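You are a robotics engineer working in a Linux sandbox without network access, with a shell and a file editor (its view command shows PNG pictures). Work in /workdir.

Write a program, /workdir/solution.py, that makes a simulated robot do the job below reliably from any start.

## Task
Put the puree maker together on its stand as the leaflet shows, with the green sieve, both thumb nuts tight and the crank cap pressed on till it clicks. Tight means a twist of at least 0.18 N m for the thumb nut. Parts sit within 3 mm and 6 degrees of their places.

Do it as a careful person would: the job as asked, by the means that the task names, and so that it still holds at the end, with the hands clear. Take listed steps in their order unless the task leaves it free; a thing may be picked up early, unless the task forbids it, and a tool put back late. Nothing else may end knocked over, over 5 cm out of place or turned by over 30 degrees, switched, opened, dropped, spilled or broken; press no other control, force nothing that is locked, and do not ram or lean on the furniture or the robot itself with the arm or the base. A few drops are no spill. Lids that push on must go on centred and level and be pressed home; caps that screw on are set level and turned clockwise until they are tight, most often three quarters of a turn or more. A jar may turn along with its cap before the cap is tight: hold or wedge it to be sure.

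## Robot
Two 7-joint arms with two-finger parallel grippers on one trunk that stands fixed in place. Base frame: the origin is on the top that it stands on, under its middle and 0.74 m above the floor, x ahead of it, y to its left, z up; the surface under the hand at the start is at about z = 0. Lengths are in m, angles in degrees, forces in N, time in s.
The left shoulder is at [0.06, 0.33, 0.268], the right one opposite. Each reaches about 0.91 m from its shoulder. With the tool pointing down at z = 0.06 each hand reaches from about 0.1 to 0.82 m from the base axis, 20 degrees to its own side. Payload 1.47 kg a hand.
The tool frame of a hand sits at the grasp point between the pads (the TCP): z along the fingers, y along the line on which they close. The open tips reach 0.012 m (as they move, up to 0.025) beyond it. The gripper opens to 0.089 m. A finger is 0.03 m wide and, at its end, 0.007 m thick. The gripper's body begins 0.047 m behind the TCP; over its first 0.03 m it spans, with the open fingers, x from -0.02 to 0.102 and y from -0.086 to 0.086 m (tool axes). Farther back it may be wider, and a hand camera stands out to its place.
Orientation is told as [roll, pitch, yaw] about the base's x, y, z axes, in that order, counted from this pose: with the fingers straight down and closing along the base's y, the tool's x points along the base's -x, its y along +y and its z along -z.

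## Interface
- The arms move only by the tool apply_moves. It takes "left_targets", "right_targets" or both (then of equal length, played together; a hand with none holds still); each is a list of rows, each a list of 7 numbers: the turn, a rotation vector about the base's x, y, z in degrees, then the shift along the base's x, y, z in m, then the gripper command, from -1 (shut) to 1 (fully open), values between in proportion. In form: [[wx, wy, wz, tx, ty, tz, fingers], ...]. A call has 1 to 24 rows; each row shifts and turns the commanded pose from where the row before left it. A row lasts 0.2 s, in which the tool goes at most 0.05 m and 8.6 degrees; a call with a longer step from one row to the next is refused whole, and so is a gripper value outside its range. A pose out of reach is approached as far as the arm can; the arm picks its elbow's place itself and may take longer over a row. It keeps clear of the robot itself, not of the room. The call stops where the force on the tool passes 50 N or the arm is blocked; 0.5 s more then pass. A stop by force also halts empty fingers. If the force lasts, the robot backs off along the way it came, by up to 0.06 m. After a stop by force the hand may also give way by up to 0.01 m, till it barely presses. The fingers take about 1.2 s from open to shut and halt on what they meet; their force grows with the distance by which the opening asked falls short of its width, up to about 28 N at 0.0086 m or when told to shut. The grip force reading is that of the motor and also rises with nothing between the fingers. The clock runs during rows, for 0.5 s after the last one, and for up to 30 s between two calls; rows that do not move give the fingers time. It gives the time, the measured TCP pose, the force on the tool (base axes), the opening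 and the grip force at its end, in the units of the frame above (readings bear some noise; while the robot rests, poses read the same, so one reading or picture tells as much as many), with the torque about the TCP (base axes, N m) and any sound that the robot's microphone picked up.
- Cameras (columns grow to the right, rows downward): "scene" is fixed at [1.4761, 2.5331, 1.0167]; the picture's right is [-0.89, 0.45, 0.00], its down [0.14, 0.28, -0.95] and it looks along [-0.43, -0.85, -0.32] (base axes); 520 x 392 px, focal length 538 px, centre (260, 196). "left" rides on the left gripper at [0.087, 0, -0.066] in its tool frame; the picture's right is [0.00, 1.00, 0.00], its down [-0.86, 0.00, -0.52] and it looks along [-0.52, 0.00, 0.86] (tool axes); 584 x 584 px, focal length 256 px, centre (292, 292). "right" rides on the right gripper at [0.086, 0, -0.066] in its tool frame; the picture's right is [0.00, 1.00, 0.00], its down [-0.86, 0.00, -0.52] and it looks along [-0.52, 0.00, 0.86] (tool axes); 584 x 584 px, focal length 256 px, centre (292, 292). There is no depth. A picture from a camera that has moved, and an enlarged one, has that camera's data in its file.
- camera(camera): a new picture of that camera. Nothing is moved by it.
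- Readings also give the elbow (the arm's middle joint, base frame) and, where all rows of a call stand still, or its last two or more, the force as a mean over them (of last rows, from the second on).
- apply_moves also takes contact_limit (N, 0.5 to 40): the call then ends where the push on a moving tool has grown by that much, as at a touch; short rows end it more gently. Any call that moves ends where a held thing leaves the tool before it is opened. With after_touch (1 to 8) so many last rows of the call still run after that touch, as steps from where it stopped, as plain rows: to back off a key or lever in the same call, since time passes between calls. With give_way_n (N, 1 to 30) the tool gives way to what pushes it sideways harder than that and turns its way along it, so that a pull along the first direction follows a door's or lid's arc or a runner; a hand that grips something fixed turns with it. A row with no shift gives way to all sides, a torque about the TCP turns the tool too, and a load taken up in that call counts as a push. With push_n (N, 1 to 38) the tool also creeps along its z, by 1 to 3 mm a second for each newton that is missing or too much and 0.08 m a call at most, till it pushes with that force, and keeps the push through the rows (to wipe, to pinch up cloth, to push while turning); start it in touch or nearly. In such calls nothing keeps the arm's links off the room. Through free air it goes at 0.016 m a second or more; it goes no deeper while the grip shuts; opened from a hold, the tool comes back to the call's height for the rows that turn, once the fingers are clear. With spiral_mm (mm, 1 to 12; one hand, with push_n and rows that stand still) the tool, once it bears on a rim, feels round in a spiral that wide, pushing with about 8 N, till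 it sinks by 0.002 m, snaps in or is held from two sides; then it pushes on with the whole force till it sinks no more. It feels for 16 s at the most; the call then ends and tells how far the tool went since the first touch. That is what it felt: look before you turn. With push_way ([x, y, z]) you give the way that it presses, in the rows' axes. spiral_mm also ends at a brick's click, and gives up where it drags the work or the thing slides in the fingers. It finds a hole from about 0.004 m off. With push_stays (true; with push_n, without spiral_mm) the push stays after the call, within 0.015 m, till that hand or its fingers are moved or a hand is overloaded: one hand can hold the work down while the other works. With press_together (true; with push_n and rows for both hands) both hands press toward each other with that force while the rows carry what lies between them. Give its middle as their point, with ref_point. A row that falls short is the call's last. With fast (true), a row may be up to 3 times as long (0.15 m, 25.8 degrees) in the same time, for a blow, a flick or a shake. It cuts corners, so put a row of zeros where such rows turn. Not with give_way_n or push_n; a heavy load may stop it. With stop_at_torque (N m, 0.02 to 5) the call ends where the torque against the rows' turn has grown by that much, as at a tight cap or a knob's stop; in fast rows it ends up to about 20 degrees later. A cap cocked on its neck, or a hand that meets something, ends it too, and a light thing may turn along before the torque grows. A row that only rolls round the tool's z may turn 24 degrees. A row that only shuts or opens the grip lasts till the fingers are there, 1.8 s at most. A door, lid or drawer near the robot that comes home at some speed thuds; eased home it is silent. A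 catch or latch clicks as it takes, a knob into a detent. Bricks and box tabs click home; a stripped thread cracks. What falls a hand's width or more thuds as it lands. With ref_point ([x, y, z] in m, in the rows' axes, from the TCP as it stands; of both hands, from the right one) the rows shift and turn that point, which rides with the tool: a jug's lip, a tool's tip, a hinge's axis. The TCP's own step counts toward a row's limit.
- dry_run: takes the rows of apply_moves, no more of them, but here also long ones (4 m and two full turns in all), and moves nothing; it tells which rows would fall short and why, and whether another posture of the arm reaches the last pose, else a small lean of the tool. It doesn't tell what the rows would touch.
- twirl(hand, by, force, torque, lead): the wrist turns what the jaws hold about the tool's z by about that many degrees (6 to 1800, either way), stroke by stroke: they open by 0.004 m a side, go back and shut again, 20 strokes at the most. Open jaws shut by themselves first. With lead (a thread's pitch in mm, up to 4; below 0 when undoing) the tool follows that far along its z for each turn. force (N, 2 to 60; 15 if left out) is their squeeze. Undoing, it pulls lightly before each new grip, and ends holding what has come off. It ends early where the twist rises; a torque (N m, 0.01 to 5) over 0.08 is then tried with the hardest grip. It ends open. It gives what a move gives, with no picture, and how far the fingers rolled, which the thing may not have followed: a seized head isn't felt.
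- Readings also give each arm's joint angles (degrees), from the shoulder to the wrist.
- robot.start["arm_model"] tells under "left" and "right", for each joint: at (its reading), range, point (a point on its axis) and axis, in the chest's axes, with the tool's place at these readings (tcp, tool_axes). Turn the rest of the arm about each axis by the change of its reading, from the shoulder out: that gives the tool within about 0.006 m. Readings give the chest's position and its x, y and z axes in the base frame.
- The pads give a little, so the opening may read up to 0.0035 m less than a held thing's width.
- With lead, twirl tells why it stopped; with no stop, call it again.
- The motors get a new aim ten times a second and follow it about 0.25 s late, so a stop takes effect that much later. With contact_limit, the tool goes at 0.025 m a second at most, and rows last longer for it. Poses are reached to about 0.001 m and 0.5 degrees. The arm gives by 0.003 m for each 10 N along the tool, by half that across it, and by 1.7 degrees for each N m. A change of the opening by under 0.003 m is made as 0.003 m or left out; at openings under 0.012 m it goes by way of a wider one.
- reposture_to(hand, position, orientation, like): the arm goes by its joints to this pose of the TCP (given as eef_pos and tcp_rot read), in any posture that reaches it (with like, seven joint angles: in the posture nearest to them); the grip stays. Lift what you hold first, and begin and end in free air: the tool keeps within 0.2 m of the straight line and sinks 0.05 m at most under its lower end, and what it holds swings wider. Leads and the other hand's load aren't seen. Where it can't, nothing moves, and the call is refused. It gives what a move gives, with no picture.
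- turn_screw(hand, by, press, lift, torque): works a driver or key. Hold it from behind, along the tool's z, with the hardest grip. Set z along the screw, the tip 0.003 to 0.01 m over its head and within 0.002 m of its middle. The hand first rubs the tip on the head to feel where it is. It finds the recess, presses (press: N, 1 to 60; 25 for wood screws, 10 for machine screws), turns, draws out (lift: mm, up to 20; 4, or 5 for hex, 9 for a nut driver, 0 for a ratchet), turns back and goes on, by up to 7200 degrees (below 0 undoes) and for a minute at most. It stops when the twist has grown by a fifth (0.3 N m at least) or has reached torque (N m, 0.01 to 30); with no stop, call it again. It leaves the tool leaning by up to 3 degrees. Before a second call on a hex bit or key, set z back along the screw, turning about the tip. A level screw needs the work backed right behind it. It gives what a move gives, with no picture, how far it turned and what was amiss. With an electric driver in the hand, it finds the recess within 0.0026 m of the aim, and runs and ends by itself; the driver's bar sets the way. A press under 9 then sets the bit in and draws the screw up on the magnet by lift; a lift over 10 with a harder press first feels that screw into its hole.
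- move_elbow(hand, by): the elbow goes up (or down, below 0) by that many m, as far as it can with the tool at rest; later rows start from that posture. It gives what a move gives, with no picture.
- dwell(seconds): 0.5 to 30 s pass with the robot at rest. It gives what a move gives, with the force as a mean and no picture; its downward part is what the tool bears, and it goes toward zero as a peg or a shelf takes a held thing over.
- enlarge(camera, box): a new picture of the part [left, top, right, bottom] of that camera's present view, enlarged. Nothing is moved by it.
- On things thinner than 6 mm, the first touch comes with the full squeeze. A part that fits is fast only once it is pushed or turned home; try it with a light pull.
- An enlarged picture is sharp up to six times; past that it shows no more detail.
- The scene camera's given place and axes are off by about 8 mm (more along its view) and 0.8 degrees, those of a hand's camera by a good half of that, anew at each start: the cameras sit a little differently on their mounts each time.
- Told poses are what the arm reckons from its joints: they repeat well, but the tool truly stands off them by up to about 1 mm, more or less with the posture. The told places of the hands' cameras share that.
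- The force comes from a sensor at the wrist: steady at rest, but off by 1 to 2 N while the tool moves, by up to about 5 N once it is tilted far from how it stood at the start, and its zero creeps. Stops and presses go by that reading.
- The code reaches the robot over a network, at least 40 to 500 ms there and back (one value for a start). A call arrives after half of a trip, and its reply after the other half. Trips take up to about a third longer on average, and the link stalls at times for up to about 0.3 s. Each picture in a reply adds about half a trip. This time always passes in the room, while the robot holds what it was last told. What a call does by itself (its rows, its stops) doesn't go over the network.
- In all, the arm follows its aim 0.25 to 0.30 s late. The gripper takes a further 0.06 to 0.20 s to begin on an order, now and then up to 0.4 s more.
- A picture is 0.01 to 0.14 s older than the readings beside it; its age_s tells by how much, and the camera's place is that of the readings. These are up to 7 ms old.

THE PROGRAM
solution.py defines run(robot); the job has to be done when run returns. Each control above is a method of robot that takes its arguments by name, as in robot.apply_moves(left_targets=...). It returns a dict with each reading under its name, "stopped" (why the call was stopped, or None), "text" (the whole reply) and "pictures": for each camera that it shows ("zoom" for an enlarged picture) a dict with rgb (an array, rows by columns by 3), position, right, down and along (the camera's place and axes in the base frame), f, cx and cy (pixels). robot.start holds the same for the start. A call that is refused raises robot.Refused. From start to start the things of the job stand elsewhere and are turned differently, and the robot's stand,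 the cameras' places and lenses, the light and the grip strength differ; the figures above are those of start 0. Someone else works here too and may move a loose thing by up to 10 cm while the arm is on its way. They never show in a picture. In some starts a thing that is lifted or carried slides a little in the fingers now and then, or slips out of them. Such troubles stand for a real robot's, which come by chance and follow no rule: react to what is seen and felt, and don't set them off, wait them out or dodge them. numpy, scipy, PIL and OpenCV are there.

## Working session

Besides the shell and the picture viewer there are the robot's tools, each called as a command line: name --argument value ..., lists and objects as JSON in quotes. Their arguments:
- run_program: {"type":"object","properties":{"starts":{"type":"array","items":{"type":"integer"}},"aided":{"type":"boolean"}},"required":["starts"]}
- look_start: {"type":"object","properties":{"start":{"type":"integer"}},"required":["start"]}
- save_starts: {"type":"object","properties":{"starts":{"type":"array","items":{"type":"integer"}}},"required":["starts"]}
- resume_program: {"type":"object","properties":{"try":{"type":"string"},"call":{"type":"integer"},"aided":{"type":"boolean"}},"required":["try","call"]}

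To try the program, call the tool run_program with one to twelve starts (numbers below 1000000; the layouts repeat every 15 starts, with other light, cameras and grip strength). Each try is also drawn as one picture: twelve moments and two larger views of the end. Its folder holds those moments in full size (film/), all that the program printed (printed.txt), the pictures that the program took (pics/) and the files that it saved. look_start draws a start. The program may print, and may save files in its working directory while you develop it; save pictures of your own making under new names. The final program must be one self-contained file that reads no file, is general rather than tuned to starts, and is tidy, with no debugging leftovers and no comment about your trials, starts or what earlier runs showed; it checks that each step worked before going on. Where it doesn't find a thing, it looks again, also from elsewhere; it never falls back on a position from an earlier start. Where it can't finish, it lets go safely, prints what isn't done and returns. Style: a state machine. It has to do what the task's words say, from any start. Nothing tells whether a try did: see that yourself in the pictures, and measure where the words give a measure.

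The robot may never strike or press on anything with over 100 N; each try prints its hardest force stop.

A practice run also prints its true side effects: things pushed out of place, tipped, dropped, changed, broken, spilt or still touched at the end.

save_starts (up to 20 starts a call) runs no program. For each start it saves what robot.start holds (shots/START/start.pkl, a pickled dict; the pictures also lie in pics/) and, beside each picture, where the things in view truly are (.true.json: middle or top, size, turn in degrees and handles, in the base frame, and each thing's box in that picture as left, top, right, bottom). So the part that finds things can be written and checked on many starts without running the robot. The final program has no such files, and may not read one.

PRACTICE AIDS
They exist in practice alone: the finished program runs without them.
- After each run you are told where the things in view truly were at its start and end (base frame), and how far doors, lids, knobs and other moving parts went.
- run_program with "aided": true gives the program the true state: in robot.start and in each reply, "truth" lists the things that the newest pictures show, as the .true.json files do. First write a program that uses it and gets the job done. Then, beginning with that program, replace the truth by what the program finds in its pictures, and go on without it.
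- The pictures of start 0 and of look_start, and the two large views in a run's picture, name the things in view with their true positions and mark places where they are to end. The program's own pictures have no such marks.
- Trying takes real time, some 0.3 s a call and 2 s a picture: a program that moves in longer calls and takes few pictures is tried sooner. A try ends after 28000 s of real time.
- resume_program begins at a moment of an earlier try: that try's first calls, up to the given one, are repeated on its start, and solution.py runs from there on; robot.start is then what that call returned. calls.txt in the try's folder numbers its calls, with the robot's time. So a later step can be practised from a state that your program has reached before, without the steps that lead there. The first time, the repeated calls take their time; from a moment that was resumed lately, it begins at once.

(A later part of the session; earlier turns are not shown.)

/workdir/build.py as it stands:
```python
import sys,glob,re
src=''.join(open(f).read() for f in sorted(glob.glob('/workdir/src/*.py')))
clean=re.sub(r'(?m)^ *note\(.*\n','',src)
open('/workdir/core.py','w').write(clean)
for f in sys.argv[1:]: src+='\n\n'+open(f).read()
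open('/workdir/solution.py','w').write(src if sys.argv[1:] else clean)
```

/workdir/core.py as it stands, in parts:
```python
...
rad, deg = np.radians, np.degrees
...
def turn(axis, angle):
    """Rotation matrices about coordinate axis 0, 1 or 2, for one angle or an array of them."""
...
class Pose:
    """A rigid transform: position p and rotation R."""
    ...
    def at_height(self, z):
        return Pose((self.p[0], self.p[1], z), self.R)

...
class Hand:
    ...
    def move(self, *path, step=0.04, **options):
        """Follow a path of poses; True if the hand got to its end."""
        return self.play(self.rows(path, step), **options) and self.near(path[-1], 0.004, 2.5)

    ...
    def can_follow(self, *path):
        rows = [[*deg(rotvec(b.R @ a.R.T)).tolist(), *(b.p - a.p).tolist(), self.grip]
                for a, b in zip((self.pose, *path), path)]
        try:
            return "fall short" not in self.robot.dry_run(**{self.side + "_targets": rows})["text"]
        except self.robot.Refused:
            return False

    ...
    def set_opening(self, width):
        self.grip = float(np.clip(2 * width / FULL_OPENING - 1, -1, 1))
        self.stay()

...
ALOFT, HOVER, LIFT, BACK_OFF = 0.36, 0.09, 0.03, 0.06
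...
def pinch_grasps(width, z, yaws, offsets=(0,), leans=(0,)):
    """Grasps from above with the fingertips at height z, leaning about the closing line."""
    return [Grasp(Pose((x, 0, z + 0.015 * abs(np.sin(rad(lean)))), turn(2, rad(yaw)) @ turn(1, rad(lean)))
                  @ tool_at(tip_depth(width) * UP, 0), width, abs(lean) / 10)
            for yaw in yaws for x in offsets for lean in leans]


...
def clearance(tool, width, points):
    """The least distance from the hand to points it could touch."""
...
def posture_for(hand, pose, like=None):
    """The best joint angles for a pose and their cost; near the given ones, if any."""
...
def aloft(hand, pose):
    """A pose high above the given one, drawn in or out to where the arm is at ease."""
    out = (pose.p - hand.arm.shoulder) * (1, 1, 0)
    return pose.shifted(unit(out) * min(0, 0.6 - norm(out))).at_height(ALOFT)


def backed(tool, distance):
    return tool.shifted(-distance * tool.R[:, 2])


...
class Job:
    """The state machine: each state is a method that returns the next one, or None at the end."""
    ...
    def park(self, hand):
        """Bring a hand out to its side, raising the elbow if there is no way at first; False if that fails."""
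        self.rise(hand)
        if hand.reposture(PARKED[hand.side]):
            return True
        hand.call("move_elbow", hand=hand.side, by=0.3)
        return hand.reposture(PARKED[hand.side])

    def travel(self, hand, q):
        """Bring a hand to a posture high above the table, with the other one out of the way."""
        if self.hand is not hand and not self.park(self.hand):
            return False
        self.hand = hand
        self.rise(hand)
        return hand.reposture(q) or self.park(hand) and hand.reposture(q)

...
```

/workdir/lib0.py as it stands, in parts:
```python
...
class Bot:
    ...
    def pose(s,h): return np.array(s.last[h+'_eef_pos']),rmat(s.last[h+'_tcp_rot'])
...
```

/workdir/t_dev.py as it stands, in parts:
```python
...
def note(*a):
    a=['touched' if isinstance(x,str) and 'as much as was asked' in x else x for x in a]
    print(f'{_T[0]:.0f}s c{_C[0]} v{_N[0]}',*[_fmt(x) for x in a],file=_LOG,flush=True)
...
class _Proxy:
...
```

```bash
cd /workdir && cat > t_foot.py <<'EOF'
def run(robot):
    job=_JOB[0]=Job(_Proxy(robot))
    for h in job.hands: h.move(h.pose.at_height(0.42))
    for h in job.hands: job.park(h); h.set_opening(0.045)
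    for h in job.hands:
      for way in (47,0):
        for lean in (0,-13,-24,-35,-45,24):
          for flip in (0,180):
            g=pinch_grasps(0.0275,0.004,[way+flip],leans=[lean])[0]
            at=lambda r:Pose(np.array([0.06,-0.33,0])+r*turn(2,rad(way))[:,0])@g.tool
            tool=at(0.085); out=turn(2,rad(way))[:,0]
            if -tool.R[:,2]@out<-0.01: continue
            q,c=posture_for(h,tool)
            if q is None or c>25: note(h.side,way,lean,flip,'cost',c); continue
            st,c2=posture_for(h,aloft(h,backed(tool,HOVER)),q)
            if st is None or not job.travel(h,st): note(h.side,way,lean,flip,'no stage',c,c2); continue
            res=[]
            for r in (0.078,0.083,0.09,0.1,0.115):
                res.append(int(h.can_follow(backed(at(r),HOVER),at(r))))
            cam=tool.R[:,0]@out
            note('RES',h.side,way,lean,flip,'cam out' if cam>0 else 'cam in','cost',c,res,[round(1000*clearance(at(r),0.045,job.scene.columns),1) for r in (0.078,0.083,0.09,0.1,0.115)])
    job.park(h)
EOF
python3 build.py t_dev.py t_foot.py
```

```text
(no output)
```

run_program --starts '[6]'

```text
start 6: the program ran to its end; ended at 264 s after 316 calls; force stops 0; side effects: none; picture: runs/052_start6/film.png
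truly, at the start (base frame, m): puree bowl middle [0.395, -0.084, 0.026], turned -130.0 degrees; puree hopper middle [0.238, 0.05, 0.025], turned 146.0 degrees; fine sieve middle [0.004, -0.141, 0.009], turned 23.0 degrees; puree paddle middle [0.49, -0.166, 0.044], turned -110.0 degrees; bridge bar middle [0.354, -0.421, 0.008], turned 13.0 degrees; puree crank middle [0.627, -0.266, 0.02], turned -166.0 degrees; thumb nut middle [0.195, -0.234, 0.009], turned -29.0 degrees; thumb nut middle [0.483, -0.327, 0.009], turned 166.0 degrees; crank cap middle [0.52, -0.466, 0.01], turned -74.0 degrees; leaflet middle [0.535, 0.082, 0.133], turned -39.0 degrees
truly, at the end (base frame, m): puree bowl middle [0.395, -0.084, 0.026], turned -130.0 degrees; puree hopper middle [0.238, 0.05, 0.025], turned 146.0 degrees; fine sieve middle [0.004, -0.141, 0.009], turned 23.0 degrees; puree paddle middle [0.49, -0.166, 0.044], turned -110.0 degrees; bridge bar middle [0.354, -0.421, 0.008], turned 13.0 degrees; puree crank middle [0.627, -0.266, 0.02], turned -166.0 degrees; thumb nut middle [0.195, -0.234, 0.009], turned -29.0 degrees; thumb nut middle [0.483, -0.327, 0.009], turned 166.0 degrees; crank cap middle [0.52, -0.466, 0.01], turned -74.0 degrees
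```

```bash
cd /workdir && grep -v "\* dry" runs/052_start6/log.txt | cut -c1-150; grep "\* dry" runs/052_start6/log.txt | cut -c20-190 | head -12
```

```text
17s c8 v0 left 47 0 0 cost 46.3
17s c8 v0 left 47 0 180 cost 46.4
24s c12 v0 REFUSED reposture_to it found no way there; nothing moved
24s c13 v0   BY ROWS False [11.0 -6.0 45.0 2.0 4.0 6.0 41.0]
27s c15 v0 REFUSED reposture_to it found no way there; nothing moved
27s c16 v0   BY ROWS False [-14.0 -16.0 15.0 7.0 9.0 16.0 0.00]
29s c18 v0 REFUSED reposture_to it found no way there; nothing moved
29s c19 v0   BY ROWS False [-14.0 -16.0 15.0 7.0 9.0 16.0 0.00]
30s c20 v0   reposture left 0 0.30 [-87.0 -0.00 9.0 86.0 -0.00 95.0 -125.0] [-73.0 15.0 -6.0 79.0 -9.0 78.0 -125.0]
30s c21 v0 REFUSED reposture_to it found no way there; nothing moved
30s c22 v0   BY ROWS False [-14.0 -16.0 15.0 7.0 9.0 16.0 0.00]
30s c22 v0   reposture left 1 0.30 [-87.0 -0.00 9.0 86.0 -0.00 95.0 -125.0] [-73.0 15.0 -6.0 79.0 -9.0 78.0 -125.0]
32s c23 v0   reposture left 0 0.30 [-87.0 -0.00 9.0 86.0 -0.00 95.0 -125.0] [-73.0 15.0 -6.0 79.0 -9.0 78.0 -125.0]
32s c24 v0 REFUSED reposture_to it found no way there; nothing moved
32s c25 v0   BY ROWS False [-14.0 -16.0 15.0 7.0 9.0 16.0 0.00]
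32s c25 v0   reposture left 1 0.30 [-87.0 -0.00 9.0 86.0 -0.00 95.0 -125.0] [-73.0 15.0 -6.0 79.0 -9.0 78.0 -125.0]
46s c32 v0 REFUSED reposture_to it found no way there; nothing moved
46s c33 v0   BY ROWS False [13.0 -5.0 44.0 2.0 3.0 6.0 42.0]
48s c35 v0 REFUSED reposture_to it found no way there; nothing moved
48s c36 v0   BY ROWS False [-13.0 -15.0 15.0 6.0 9.0 17.0 0.00]
51s c38 v0 REFUSED reposture_to it found no way there; nothing moved
51s c39 v0   BY ROWS False [-13.0 -15.0 14.0 6.0 9.0 17.0 -0.00]
52s c40 v0   reposture left 0 0.30 [-87.0 0.00 8.0 85.0 0.00 95.0 -125.0] [-73.0 15.0 -6.0 79.0 -9.0 78.0 -125.0]
52s c41 v0 REFUSED reposture_to it found no way there; nothing moved
52s c42 v0   BY ROWS False [-13.0 -15.0 14.0 6.0 9.0 17.0 -0.00]
52s c42 v0   reposture left 1 0.30 [-87.0 0.00 8.0 85.0 0.00 95.0 -125.0] [-73.0 15.0 -6.0 79.0 -9.0 78.0 -125.0]
54s c43 v0   reposture left 0 0.30 [-87.0 0.00 8.0 85.0 0.00 95.0 -125.0] [-73.0 15.0 -6.0 79.0 -9.0 78.0 -125.0]
54s c44 v0 REFUSED reposture_to it found no way there; nothing moved
54s c45 v0   BY ROWS False [-13.0 -15.0 14.0 6.0 9.0 17.0 -0.00]
54s c45 v0   reposture left 1 0.30 [-87.0 0.00 8.0 85.0 0.00 95.0 -125.0] [-73.0 15.0 -6.0 79.0 -9.0 78.0 -125.0]
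55s c46 v0 left 47 -13 180 no stage 14.4 0.69
55s c47 v0 REFUSED reposture_to it found no way there; nothing moved
55s c48 v0   BY ROWS False [-19.0 -7.0 14.0 -7.0 21.0 26.0 -10.0]
56s c50 v0 REFUSED reposture_to it found no way there; nothing moved
56s c51 v0   BY ROWS False [-16.0 -7.0 16.0 -7.0 21.0 26.0 -0.00]
58s c53 v0 REFUSED reposture_to it found no way there; nothing moved
58s c54 v0   BY ROWS False [-16.0 -7.0 16.0 -7.0 21.0 26.0 -0.00]
59s c55 v0   reposture left 0 0.30 [-84.0 0.00 10.0 85.0 0.00 95.0 -115.0] [-68.0 8.0 -6.0 92.0 -21.0 69.0 -115.0]
59s c56 v0 REFUSED reposture_to it found no way there; nothing moved
59s c57 v0   BY ROWS False [-16.0 -7.0 16.0 -7.0 21.0 26.0 -0.00]
59s c57 v0   reposture left 1 0.30 [-84.0 0.00 10.0 85.0 0.00 95.0 -115.0] [-68.0 8.0 -6.0 92.0 -21.0 69.0 -115.0]
61s c58 v0   reposture left 0 0.30 [-84.0 0.00 10.0 85.0 0.00 95.0 -115.0] [-68.0 8.0 -6.0 92.0 -21.0 69.0 -115.0]
61s c59 v0 REFUSED reposture_to it found no way there; nothing moved
61s c60 v0   BY ROWS False [-16.0 -7.0 16.0 -7.0 21.0 26.0 -0.00]
61s c60 v0   reposture left 1 0.30 [-84.0 0.00 10.0 85.0 0.00 95.0 -115.0] [-68.0 8.0 -6.0 92.0 -21.0 69.0 -115.0]
73s c66 v0 REFUSED reposture_to it found no way there; nothing moved
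73s c67 v0   BY ROWS False [41.0 -3.0 13.0 -2.0 8.0 8.0 38.0]
75s c69 v0 REFUSED reposture_to it found no way there; nothing moved
75s c70 v0   BY ROWS False [15.0 -8.0 -14.0 -6.0 21.0 26.0 0.00]
78s c72 v0 REFUSED reposture_to it found no way there; nothing moved
78s c73 v0   BY ROWS False [15.0 -8.0 -14.0 -7.0 21.0 26.0 0.00]
79s c74 v0   reposture left 0 0.30 [-53.0 -0.00 -20.0 85.0 -0.00 95.0 -115.0] [-68.0 8.0 -6.0 92.0 -21.0 69.0 -115.0]
79s c75 v0 REFUSED reposture_to it found no way there; nothing moved
79s c76 v0   BY ROWS False [15.0 -8.0 -14.0 -7.0 21.0 26.0 0.00]
79s c76 v0   reposture left 1 0.30 [-53.0 -0.00 -20.0 85.0 -0.00 95.0 -115.0] [-68.0 8.0 -6.0 92.0 -21.0 69.0 -115.0]
80s c77 v0   reposture left 0 0.30 [-53.0 -0.00 -20.0 85.0 -0.00 95.0 -115.0] [-68.0 8.0 -6.0 92.0 -21.0 69.0 -115.0]
80s c78 v0 REFUSED reposture_to it found no way there; nothing moved
80s c79 v0   BY ROWS False [15.0 -8.0 -14.0 -7.0 21.0 26.0 0.00]
80s c79 v0   reposture left 1 0.30 [-53.0 -0.00 -20.0 85.0 -0.00 95.0 -115.0] [-68.0 8.0 -6.0 92.0 -21.0 69.0 -115.0]
82s c80 v0 left 47 -24 180 no stage 2.5 0.25
84s c86 v0 RES left 47 -35 180 cam out cost 0.21 (0, 1, 1, 1, 1) (1.2, 4.4, 9.7, 19.3, 33.8)
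86s c92 v0 RES left 47 -45 180 cam out cost 0.29 (0, 1, 1, 1, 1) (4.7, 7.7, 12.8, 21.9, 36.1)
86s c93 v0 REFUSED reposture_to it found no way there; nothing moved
86s c94 v0   BY ROWS False [84.0 -10.0 -73.0 16.0 -29.0 -4.0 -155.0]
90s c96 v0 REFUSED reposture_to it found no way there; nothing moved
90s c97 v0   BY ROWS False [45.0 -8.0 -44.0 -7.0 21.0 26.0 -0.00]
92s c99 v0 REFUSED reposture_to it found no way there; nothing moved
92s c100 v0   BY ROWS False [45.0 -8.0 -44.0 -7.0 21.0 26.0 -0.00]
94s c101 v0   reposture left 0 0.30 [-23.0 0.00 -50.0 85.0 -0.00 95.0 65.0] [-68.0 8.0 -6.0 92.0 -21.0 69.0 65.0]
94s c102 v0 REFUSED reposture_to it found no way there; nothing moved
94s c103 v0   BY ROWS False [45.0 -8.0 -44.0 -7.0 21.0 26.0 -0.00]
94s c103 v0   reposture left 1 0.30 [-23.0 0.00 -50.0 85.0 -0.00 95.0 65.0] [-68.0 8.0 -6.0 92.0 -21.0 69.0 65.0]
96s c104 v0   reposture left 0 0.30 [-23.0 0.00 -50.0 85.0 -0.00 95.0 65.0] [-68.0 8.0 -6.0 92.0 -21.0 69.0 65.0]
96s c105 v0 REFUSED reposture_to it found no way there; nothing moved
96s c106 v0   BY ROWS False [45.0 -8.0 -44.0 -7.0 21.0 26.0 -0.00]
96s c106 v0   reposture left 1 0.30 [-23.0 0.00 -50.0 85.0 -0.00 95.0 65.0] [-68.0 8.0 -6.0 92.0 -21.0 69.0 65.0]
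109s c112 v0 REFUSED reposture_to it found no way there; nothing moved
109s c113 v0   BY ROWS False [47.0 -2.0 8.0 -3.0 8.0 9.0 -22.0]
112s c115 v0 REFUSED reposture_to it found no way there; nothing moved
112s c116 v0   BY ROWS False [21.0 -8.0 -20.0 -7.0 21.0 26.0 0.00]
115s c118 v0 REFUSED reposture_to it found no way there; nothing moved
115s c119 v0   BY ROWS False [21.0 -8.0 -20.0 -7.0 21.0 26.0 0.00]
116s c120 v0   reposture left 0 0.30 [-47.0 -0.00 -26.0 85.0 -0.00 95.0 65.0] [-68.0 8.0 -6.0 92.0 -21.0 69.0 65.0]
116s c121 v0 REFUSED reposture_to it found no way there; nothing moved
116s c122 v0   BY ROWS False [21.0 -8.0 -20.0 -7.0 21.0 26.0 0.00]
116s c122 v0   reposture left 1 0.30 [-47.0 -0.00 -26.0 85.0 -0.00 95.0 65.0] [-68.0 8.0 -6.0 92.0 -21.0 69.0 65.0]
118s c123 v0   reposture left 0 0.30 [-47.0 -0.00 -26.0 85.0 -0.00 95.0 65.0] [-68.0 8.0 -6.0 92.0 -21.0 69.0 65.0]
118s c124 v0 REFUSED reposture_to it found no way there; nothing moved
118s c125 v0   BY ROWS False [21.0 -8.0 -20.0 -7.0 21.0 26.0 0.00]
118s c125 v0   reposture left 1 0.30 [-47.0 -0.00 -26.0 85.0 -0.00 95.0 65.0] [-68.0 8.0 -6.0 92.0 -21.0 69.0 65.0]
119s c126 v0 left 47 24 0 no stage 2.5 0.25
119s c126 v0 left 0 0 0 cost 46.2
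119s c126 v0 left 0 0 180 cost 46.2
119s c127 v0 REFUSED reposture_to it found no way there; nothing moved
119s c128 v0   BY ROWS False [22.0 -34.0 -14.0 36.0 6.0 -5.0 145.0]
123s c130 v0 REFUSED reposture_to it found no way there; nothing moved
123s c131 v0   BY ROWS False [22.0 -34.0 -16.0 36.0 6.0 -5.0 -0.00]
125s c133 v0 REFUSED reposture_to it found no way there; nothing moved
125s c134 v0   BY ROWS False [22.0 -34.0 -16.0 36.0 6.0 -5.0 -0.00]
126s c135 v0   reposture left 0 0.30 [-46.0 0.00 -28.0 85.0 -0.00 95.0 -80.0] [-69.0 34.0 -12.0 49.0 -6.0 100.0 -80.0]
126s c136 v0 REFUSED reposture_to it found no way there; nothing moved
126s c137 v0   BY ROWS False [22.0 -34.0 -16.0 36.0 6.0 -5.0 -0.00]
126s c137 v0   reposture left 1 0.30 [-46.0 0.00 -28.0 85.0 -0.00 95.0 -80.0] [-69.0 34.0 -12.0 49.0 -6.0 100.0 -80.0]
128s c138 v0   reposture left 0 0.30 [-46.0 0.00 -28.0 85.0 -0.00 95.0 -80.0] [-69.0 34.0 -12.0 49.0 -6.0 100.0 -80.0]
128s c139 v0 REFUSED reposture_to it found no way there; nothing moved
128s c140 v0   BY ROWS False [22.0 -34.0 -16.0 36.0 6.0 -5.0 -0.00]
128s c140 v0   reposture left 1 0.30 [-46.0 0.00 -28.0 85.0 -0.00 95.0 -80.0] [-69.0 34.0 -12.0 49.0 -6.0 100.0 -80.0]
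142s c147 v0 REFUSED reposture_to it found no way there; nothing moved
142s c148 v0   BY ROWS False [10.0 -12.0 46.0 12.0 3.0 -2.0 26.0]
145s c150 v0 REFUSED reposture_to it found no way there; nothing moved
145s c151 v0   BY ROWS False [-1.00 -34.0 8.0 36.0 6.0 -5.0 -0.00]
147s c153 v0 REFUSED reposture_to it found no way there; nothing moved
147s c154 v0   BY ROWS False [-1.00 -34.0 8.0 36.0 6.0 -5.0 -0.00]
148s c155 v0   reposture left 0 0.30 [-70.0 0.00 -4.0 85.0 0.00 95.0 -80.0] [-69.0 34.0 -12.0 49.0 -6.0 100.0 -80.0]
148s c156 v0 REFUSED reposture_to it found no way there; nothing moved
148s c157 v0   BY ROWS False [-1.00 -34.0 8.0 36.0 6.0 -5.0 -0.00]
148s c157 v0   reposture left 1 0.30 [-70.0 0.00 -4.0 85.0 0.00 95.0 -80.0] [-69.0 34.0 -12.0 49.0 -6.0 100.0 -80.0]
149s c158 v0   reposture left 0 0.30 [-70.0 0.00 -4.0 85.0 0.00 95.0 -80.0] [-69.0 34.0 -12.0 49.0 -6.0 100.0 -80.0]
149s c159 v0 REFUSED reposture_to it found no way there; nothing moved
149s c160 v0   BY ROWS False [-1.00 -34.0 8.0 36.0 6.0 -5.0 -0.00]
149s c160 v0   reposture left 1 0.30 [-70.0 0.00 -4.0 85.0 0.00 95.0 -80.0] [-69.0 34.0 -12.0 49.0 -6.0 100.0 -80.0]
151s c161 v0 left 0 -13 180 no stage 14.5 0.65
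151s c162 v0 REFUSED reposture_to it found no way there; nothing moved
151s c163 v0   BY ROWS False [-11.0 -41.0 20.0 44.0 8.0 -10.0 -0.00]
152s c165 v0 REFUSED reposture_to it found no way there; nothing moved
152s c166 v0   BY ROWS False [-8.0 -41.0 22.0 44.0 8.0 -10.0 0.00]
153s c168 v0 REFUSED reposture_to it found no way there; nothing moved
153s c169 v0   BY ROWS False [-8.0 -41.0 22.0 44.0 8.0 -10.0 0.00]
155s c170 v0   reposture left 0 0.30 [-66.0 0.00 -2.0 85.0 0.00 95.0 -80.0] [-59.0 41.0 -24.0 41.0 -8.0 105.0 -80.0]
155s c171 v0 REFUSED reposture_to it found no way there; nothing moved
155s c172 v0   BY ROWS False [-8.0 -41.0 22.0 44.0 8.0 -10.0 0.00]
155s c172 v0   reposture left 1 0.30 [-66.0 0.00 -2.0 85.0 0.00 95.0 -80.0] [-59.0 41.0 -24.0 41.0 -8.0 105.0 -80.0]
156s c173 v0   reposture left 0 0.30 [-66.0 0.00 -2.0 85.0 0.00 95.0 -80.0] [-59.0 41.0 -24.0 41.0 -8.0 105.0 -80.0]
156s c174 v0 REFUSED reposture_to it found no way there; nothing moved
156s c175 v0   BY ROWS False [-8.0 -41.0 22.0 44.0 8.0 -10.0 0.00]
156s c175 v0   reposture left 1 0.30 [-66.0 0.00 -2.0 85.0 0.00 95.0 -80.0] [-59.0 41.0 -24.0 41.0 -8.0 105.0 -80.0]
168s c181 v0 REFUSED reposture_to it found no way there; nothing moved
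168s c182 v0   BY ROWS False [27.0 -13.0 30.0 14.0 3.0 -3.0 26.0]
170s c184 v0 REFUSED reposture_to it found no way there; nothing moved
170s c185 v0   BY ROWS False [1.00 -41.0 14.0 43.0 8.0 -10.0 0.00]
172s c187 v0 REFUSED reposture_to it found no way there; nothing moved
172s c188 v0   BY ROWS False [1.00 -41.0 14.0 44.0 8.0 -10.0 0.00]
173s c189 v0   reposture left 0 0.30 [-58.0 0.00 -10.0 85.0 0.00 95.0 -80.0] [-59.0 41.0 -24.0 41.0 -8.0 105.0 -80.0]
173s c190 v0 REFUSED reposture_to it found no way there; nothing moved
173s c191 v0   BY ROWS False [1.00 -41.0 14.0 44.0 8.0 -10.0 0.00]
173s c191 v0   reposture left 1 0.30 [-58.0 0.00 -10.0 85.0 0.00 95.0 -80.0] [-59.0 41.0 -24.0 41.0 -8.0 105.0 -80.0]
174s c192 v0   reposture left 0 0.30 [-58.0 0.00 -10.0 85.0 0.00 95.0 -80.0] [-59.0 41.0 -24.0 41.0 -8.0 105.0 -80.0]
174s c193 v0 REFUSED reposture_to it found no way there; nothing moved
174s c194 v0   BY ROWS False [1.00 -41.0 14.0 44.0 8.0 -10.0 0.00]
174s c194 v0   reposture left 1 0.30 [-58.0 0.00 -10.0 85.0 0.00 95.0 -80.0] [-59.0 41.0 -24.0 41.0 -8.0 105.0 -80.0]
176s c195 v0 left 0 -24 180 no stage 2.5 0.87
176s c196 v0 REFUSED reposture_to it found no way there; nothing moved
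176s c197 v0   BY ROWS False [-5.0 -55.0 37.0 60.0 -2.0 -19.0 5.0]
177s c199 v0 REFUSED reposture_to it found no way there; nothing moved
177s c200 v0   BY ROWS False [-2.0 -55.0 40.0 60.0 -2.0 -19.0 0.00]
178s c202 v0 REFUSED reposture_to it found no way there; nothing moved
178s c203 v0   BY ROWS False [-2.0 -55.0 40.0 60.0 -2.0 -19.0 0.00]
179s c204 v0   reposture left 0 0.30 [-55.0 0.00 -7.0 85.0 0.00 95.0 -85.0] [-53.0 55.0 -47.0 25.0 2.0 114.0 -85.0]
179s c205 v0 REFUSED reposture_to it found no way there; nothing moved
179s c206 v0   BY ROWS False [-2.0 -55.0 40.0 60.0 -2.0 -19.0 0.00]
179s c206 v0   reposture left 1 0.30 [-55.0 0.00 -7.0 85.0 0.00 95.0 -85.0] [-53.0 55.0 -47.0 25.0 2.0 114.0 -85.0]
180s c207 v0   reposture left 0 0.30 [-55.0 0.00 -7.0 85.0 0.00 95.0 -85.0] [-53.0 55.0 -47.0 25.0 2.0 114.0 -85.0]
180s c208 v0 REFUSED reposture_to it found no way there; nothing moved
180s c209 v0   BY ROWS False [-2.0 -55.0 40.0 60.0 -2.0 -19.0 0.00]
180s c209 v0   reposture left 1 0.30 [-55.0 0.00 -7.0 85.0 0.00 95.0 -85.0] [-53.0 55.0 -47.0 25.0 2.0 114.0 -85.0]
190s c215 v0 REFUSED reposture_to it found no way there; nothing moved
190s c216 v0   BY ROWS False [26.0 -18.0 38.0 20.0 -1.00 -7.0 29.0]
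192s c218 v0 REFUSED reposture_to it found no way there; nothing moved
192s c219 v0   BY ROWS False [8.0 -55.0 29.0 60.0 -2.0 -19.0 0.00]
194s c221 v0 REFUSED reposture_to it found no way there; nothing moved
194s c222 v0   BY ROWS False [8.0 -55.0 29.0 60.0 -2.0 -19.0 0.00]
195s c223 v0   reposture left 0 0.30 [-44.0 0.00 -18.0 85.0 0.00 95.0 -85.0] [-53.0 55.0 -47.0 25.0 2.0 114.0 -85.0]
195s c224 v0 REFUSED reposture_to it found no way there; nothing moved
195s c225 v0   BY ROWS False [8.0 -55.0 29.0 60.0 -2.0 -19.0 0.00]
195s c225 v0   reposture left 1 0.30 [-44.0 0.00 -18.0 85.0 0.00 95.0 -85.0] [-53.0 55.0 -47.0 25.0 2.0 114.0 -85.0]
196s c226 v0   reposture left 0 0.30 [-44.0 0.00 -18.0 85.0 0.00 95.0 -85.0] [-53.0 55.0 -47.0 25.0 2.0 114.0 -85.0]
196s c227 v0 REFUSED reposture_to it found no way there; nothing moved
196s c228 v0   BY ROWS False [8.0 -55.0 29.0 60.0 -2.0 -19.0 0.00]
196s c228 v0   reposture left 1 0.30 [-44.0 0.00 -18.0 85.0 0.00 95.0 -85.0] [-53.0 55.0 -47.0 25.0 2.0 114.0 -85.0]
197s c229 v0 left 0 -35 180 no stage 0.18 3.6
197s c229 v0 left 0 -45 180 no stage 3.0 inf
197s c230 v0 REFUSED reposture_to it found no way there; nothing moved
197s c231 v0   BY ROWS False [14.0 -41.0 6.0 43.0 8.0 -10.0 -185.0]
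202s c233 v0 REFUSED reposture_to it found no way there; nothing moved
202s c234 v0   BY ROWS False [13.0 -41.0 1.00 44.0 8.0 -11.0 -0.00]
203s c236 v0 REFUSED reposture_to it found no way there; nothing moved
203s c237 v0   BY ROWS False [13.0 -41.0 2.0 44.0 8.0 -11.0 -0.00]
205s c238 v0   reposture left 0 0.30 [-46.0 -0.00 -22.0 85.0 -0.00 95.0 100.0] [-59.0 41.0 -24.0 41.0 -8.0 105.0 100.0]
205s c239 v0 REFUSED reposture_to it found no way there; nothing moved
205s c240 v0   BY ROWS False [13.0 -41.0 2.0 44.0 8.0 -11.0 -0.00]
205s c240 v0   reposture left 1 0.30 [-46.0 -0.00 -22.0 85.0 -0.00 95.0 100.0] [-59.0 41.0 -24.0 41.0 -8.0 105.0 100.0]
206s c241 v0   reposture left 0 0.30 [-46.0 -0.00 -22.0 85.0 -0.00 95.0 100.0] [-59.0 41.0 -24.0 41.0 -8.0 105.0 100.0]
206s c242 v0 REFUSED reposture_to it found no way there; nothing moved
206s c243 v0   BY ROWS False [13.0 -41.0 2.0 44.0 8.0 -11.0 -0.00]
206s c243 v0   reposture left 1 0.30 [-46.0 -0.00 -22.0 85.0 -0.00 95.0 100.0] [-59.0 41.0 -24.0 41.0 -8.0 105.0 100.0]
218s c249 v0 REFUSED reposture_to it found no way there; nothing moved
218s c250 v0   BY ROWS False [34.0 -13.0 21.0 14.0 5.0 -3.0 -34.0]
220s c252 v0 REFUSED reposture_to it found no way there; nothing moved
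220s c253 v0   BY ROWS False [5.0 -41.0 10.0 43.0 9.0 -10.0 0.00]
222s c255 v0 REFUSED reposture_to it found no way there; nothing moved
222s c256 v0   BY ROWS False [5.0 -41.0 10.0 43.0 9.0 -10.0 -0.00]
223s c257 v0   reposture left 0 0.30 [-54.0 0.00 -14.0 85.0 0.00 95.0 100.0] [-59.0 41.0 -24.0 41.0 -8.0 105.0 100.0]
223s c258 v0 REFUSED reposture_to it found no way there; nothing moved
223s c259 v0   BY ROWS False [5.0 -41.0 10.0 43.0 9.0 -10.0 -0.00]
223s c259 v0   reposture left 1 0.30 [-54.0 0.00 -14.0 85.0 0.00 95.0 100.0] [-59.0 41.0 -24.0 41.0 -8.0 105.0 100.0]
224s c260 v0   reposture left 0 0.30 [-54.0 0.00 -14.0 85.0 0.00 95.0 100.0] [-59.0 41.0 -24.0 41.0 -8.0 105.0 100.0]
224s c261 v0 REFUSED reposture_to it found no way there; nothing moved
224s c262 v0   BY ROWS False [5.0 -41.0 10.0 43.0 9.0 -10.0 -0.00]
224s c262 v0   reposture left 1 0.30 [-54.0 0.00 -14.0 85.0 0.00 95.0 100.0] [-59.0 41.0 -24.0 41.0 -8.0 105.0 100.0]
226s c263 v0 left 0 24 0 no stage 2.5 0.87
226s c263 v0 right 47 0 0 cost inf
226s c263 v0 right 47 0 180 cost inf
226s c263 v0 right 47 -13 180 cost inf
237s c272 v0 RES right 47 -24 180 cam out cost 3.2 (0, 0, 1, 1, 1) (0.00, 3.1, 8.3, 17.7, 32.2)
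241s c278 v0 RES right 47 -35 180 cam out cost 0.56 (0, 1, 1, 1, 1) (1.2, 4.4, 9.7, 19.3, 33.8)
242s c284 v0 RES right 47 -45 180 cam out cost 0.0000 (0, 1, 1, 1, 1) (4.7, 7.7, 12.8, 21.9, 36.1)
246s c290 v0 RES right 47 24 0 cam in cost 3.2 (0, 0, 0, 0, 0) (0.00, 0.00, 0.00, 0.00, 0.00)
246s c290 v0 right 0 0 0 cost inf
246s c290 v0 right 0 0 180 cost inf
246s c290 v0 right 0 -13 180 cost inf
250s c296 v0 RES right 0 -24 180 cam out cost 3.2 (0, 0, 1, 1, 1) (0.00, 3.9, 9.1, 17.7, 32.2)
252s c302 v0 RES right 0 -35 180 cam out cost 0.56 (0, 0, 1, 1, 1) (1.8, 5.3, 10.3, 19.3, 33.8)
254s c308 v0 RES right 0 -45 180 cam out cost 0.0000 (0, 0, 1, 1, 1) (5.5, 8.7, 13.1, 21.8, 36.1)
258s c314 v0 RES right 0 24 0 cam in cost 3.2 (0, 0, 0, 0, 0) (0.00, 0.00, 0.00, 0.00, 0.00)
 left hand would fall short: row 8 (row 8: the arm would meet the other arm; short by 0.036 m and 2.0 degrees; no clear posture reaches the last pose from here)
 left hand would fall short: row 6, 7, 8 (row 6: the arm would meet the other arm; short by 0.006 m and 1.0 degrees; no clear posture reaches the last pose from 
 left hand would fall short: row 6, 7, 8 (row 6: the arm would meet the other arm; short by 0.008 m and 1.0 degrees; no clear posture reaches the last pose from 
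 left hand would fall short: row 6, 7, 8 (row 6: the arm would meet the other arm; short by 0.008 m and 1.0 degrees; no clear posture reaches the last pose from 
 left hand would fall short: row 6, 7, 8 (row 6: the arm would meet the other arm; short by 0.008 m and 1.0 degrees; no clear posture reaches the last pose from 
 left hand would fall short: row 8 (row 8: the arm would meet the other arm; short by 0.036 m and 2.0 degrees; no clear posture reaches the last pose from here)
 left hand would fall short: row 6, 7, 8 (row 6: the arm would meet the other arm; short by 0.006 m and 1.0 degrees; no clear posture reaches the last pose from 
 left hand would fall short: row 6, 7, 8 (row 6: the arm would meet the other arm; short by 0.008 m and 1.0 degrees; no clear posture reaches the last pose from 
 left hand would fall short: row 6, 7, 8 (row 6: the arm would meet the other arm; short by 0.008 m and 1.0 degrees; no clear posture reaches the last pose from 
 left hand would fall short: row 6, 7, 8 (row 6: the arm would meet the other arm; short by 0.008 m and 1.0 degrees; no clear posture reaches the last pose from 
 left hand would fall short: row 7, 8 (row 7: the arm would meet the other arm; short by 0.008 m and 2.0 degrees; no clear posture reaches the last pose from her
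 left hand would fall short: row 8 (row 8: the arm would meet the other arm; short by 0.015 m and 3.0 degrees; no clear posture reaches the last pose from here)
```

```bash
cd /workdir && ls && wc -l src/*.py
```

```text
b2.sh
build.py
c1.py
c2.py
core.py
dev.py
dims.py
dl.py
dl.sh
ed.py
g1.py
g2.py
g3.py
g4.py
kin.py
kin2.py
lg.sh
lib0.py
log.txt
mont.py
o1.py
o10.py
o11.py
o12.py
o13.py
o14.py
o15.py
o16.py
o17.py
o18.py
o19.py
o2.py
o20.py
o21.py
o22.py
o23.py
o24.py
o25.py
o26.py
o27.py
o28.py
o29.py
o3.py
o30.py
o31.py
o32.py
o33.py
o34.py
o35.py
o36.py
o37.py
o38.py
o39.py
o4.py
o40.py
o41.py
o42.py
o43.py
o44.py
o45.py
o46.py
o47.py
o48.py
o49.py
o5.py
o50.py
o51.py
o52.py
o53.py
o54.py
o55.py
o56.py
o57.py
o58.py
o59.py
o6.py
o60.py
o61.py
o62.py
o63.py
o64.py
o65.py
o66.py
o67.py
o68.py
o69.py
o7.py
o70.py
o71.py
o72.py
o73.py
o74.py
o75.py
o76.py
o77.py
o78.py
o79.py
o8.py
o80.py
o81.py
o82.py
o83.py
o84.py
o9.py
off.py
pics
runs
rv.py
shots
show_truth.py
sm.py
solution.py
src
start0
t_caught.py
t_dev.py
t_drop.py
t_drop2.py
t_drop3.py
t_drop4.py
t_foot.py
t_hop.py
t_items.py
t_left.py
t_miss.py
t_nut.py
t_probe.py
t_route.py
t_shallow.py
t_skip.py
t_slip.py
t_survey.py
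t_tight.py
t_track.py
t_twist.py
tmp
v1.py
v2.py
   105 src/a_base.py
    97 src/b_kin.py
   234 src/c_shape.py
   232 src/d_view.py
   261 src/e_scene.py
   140 src/f_hand.py
   405 src/g_plan.py
   533 src/h_job.py
  2007 total
```

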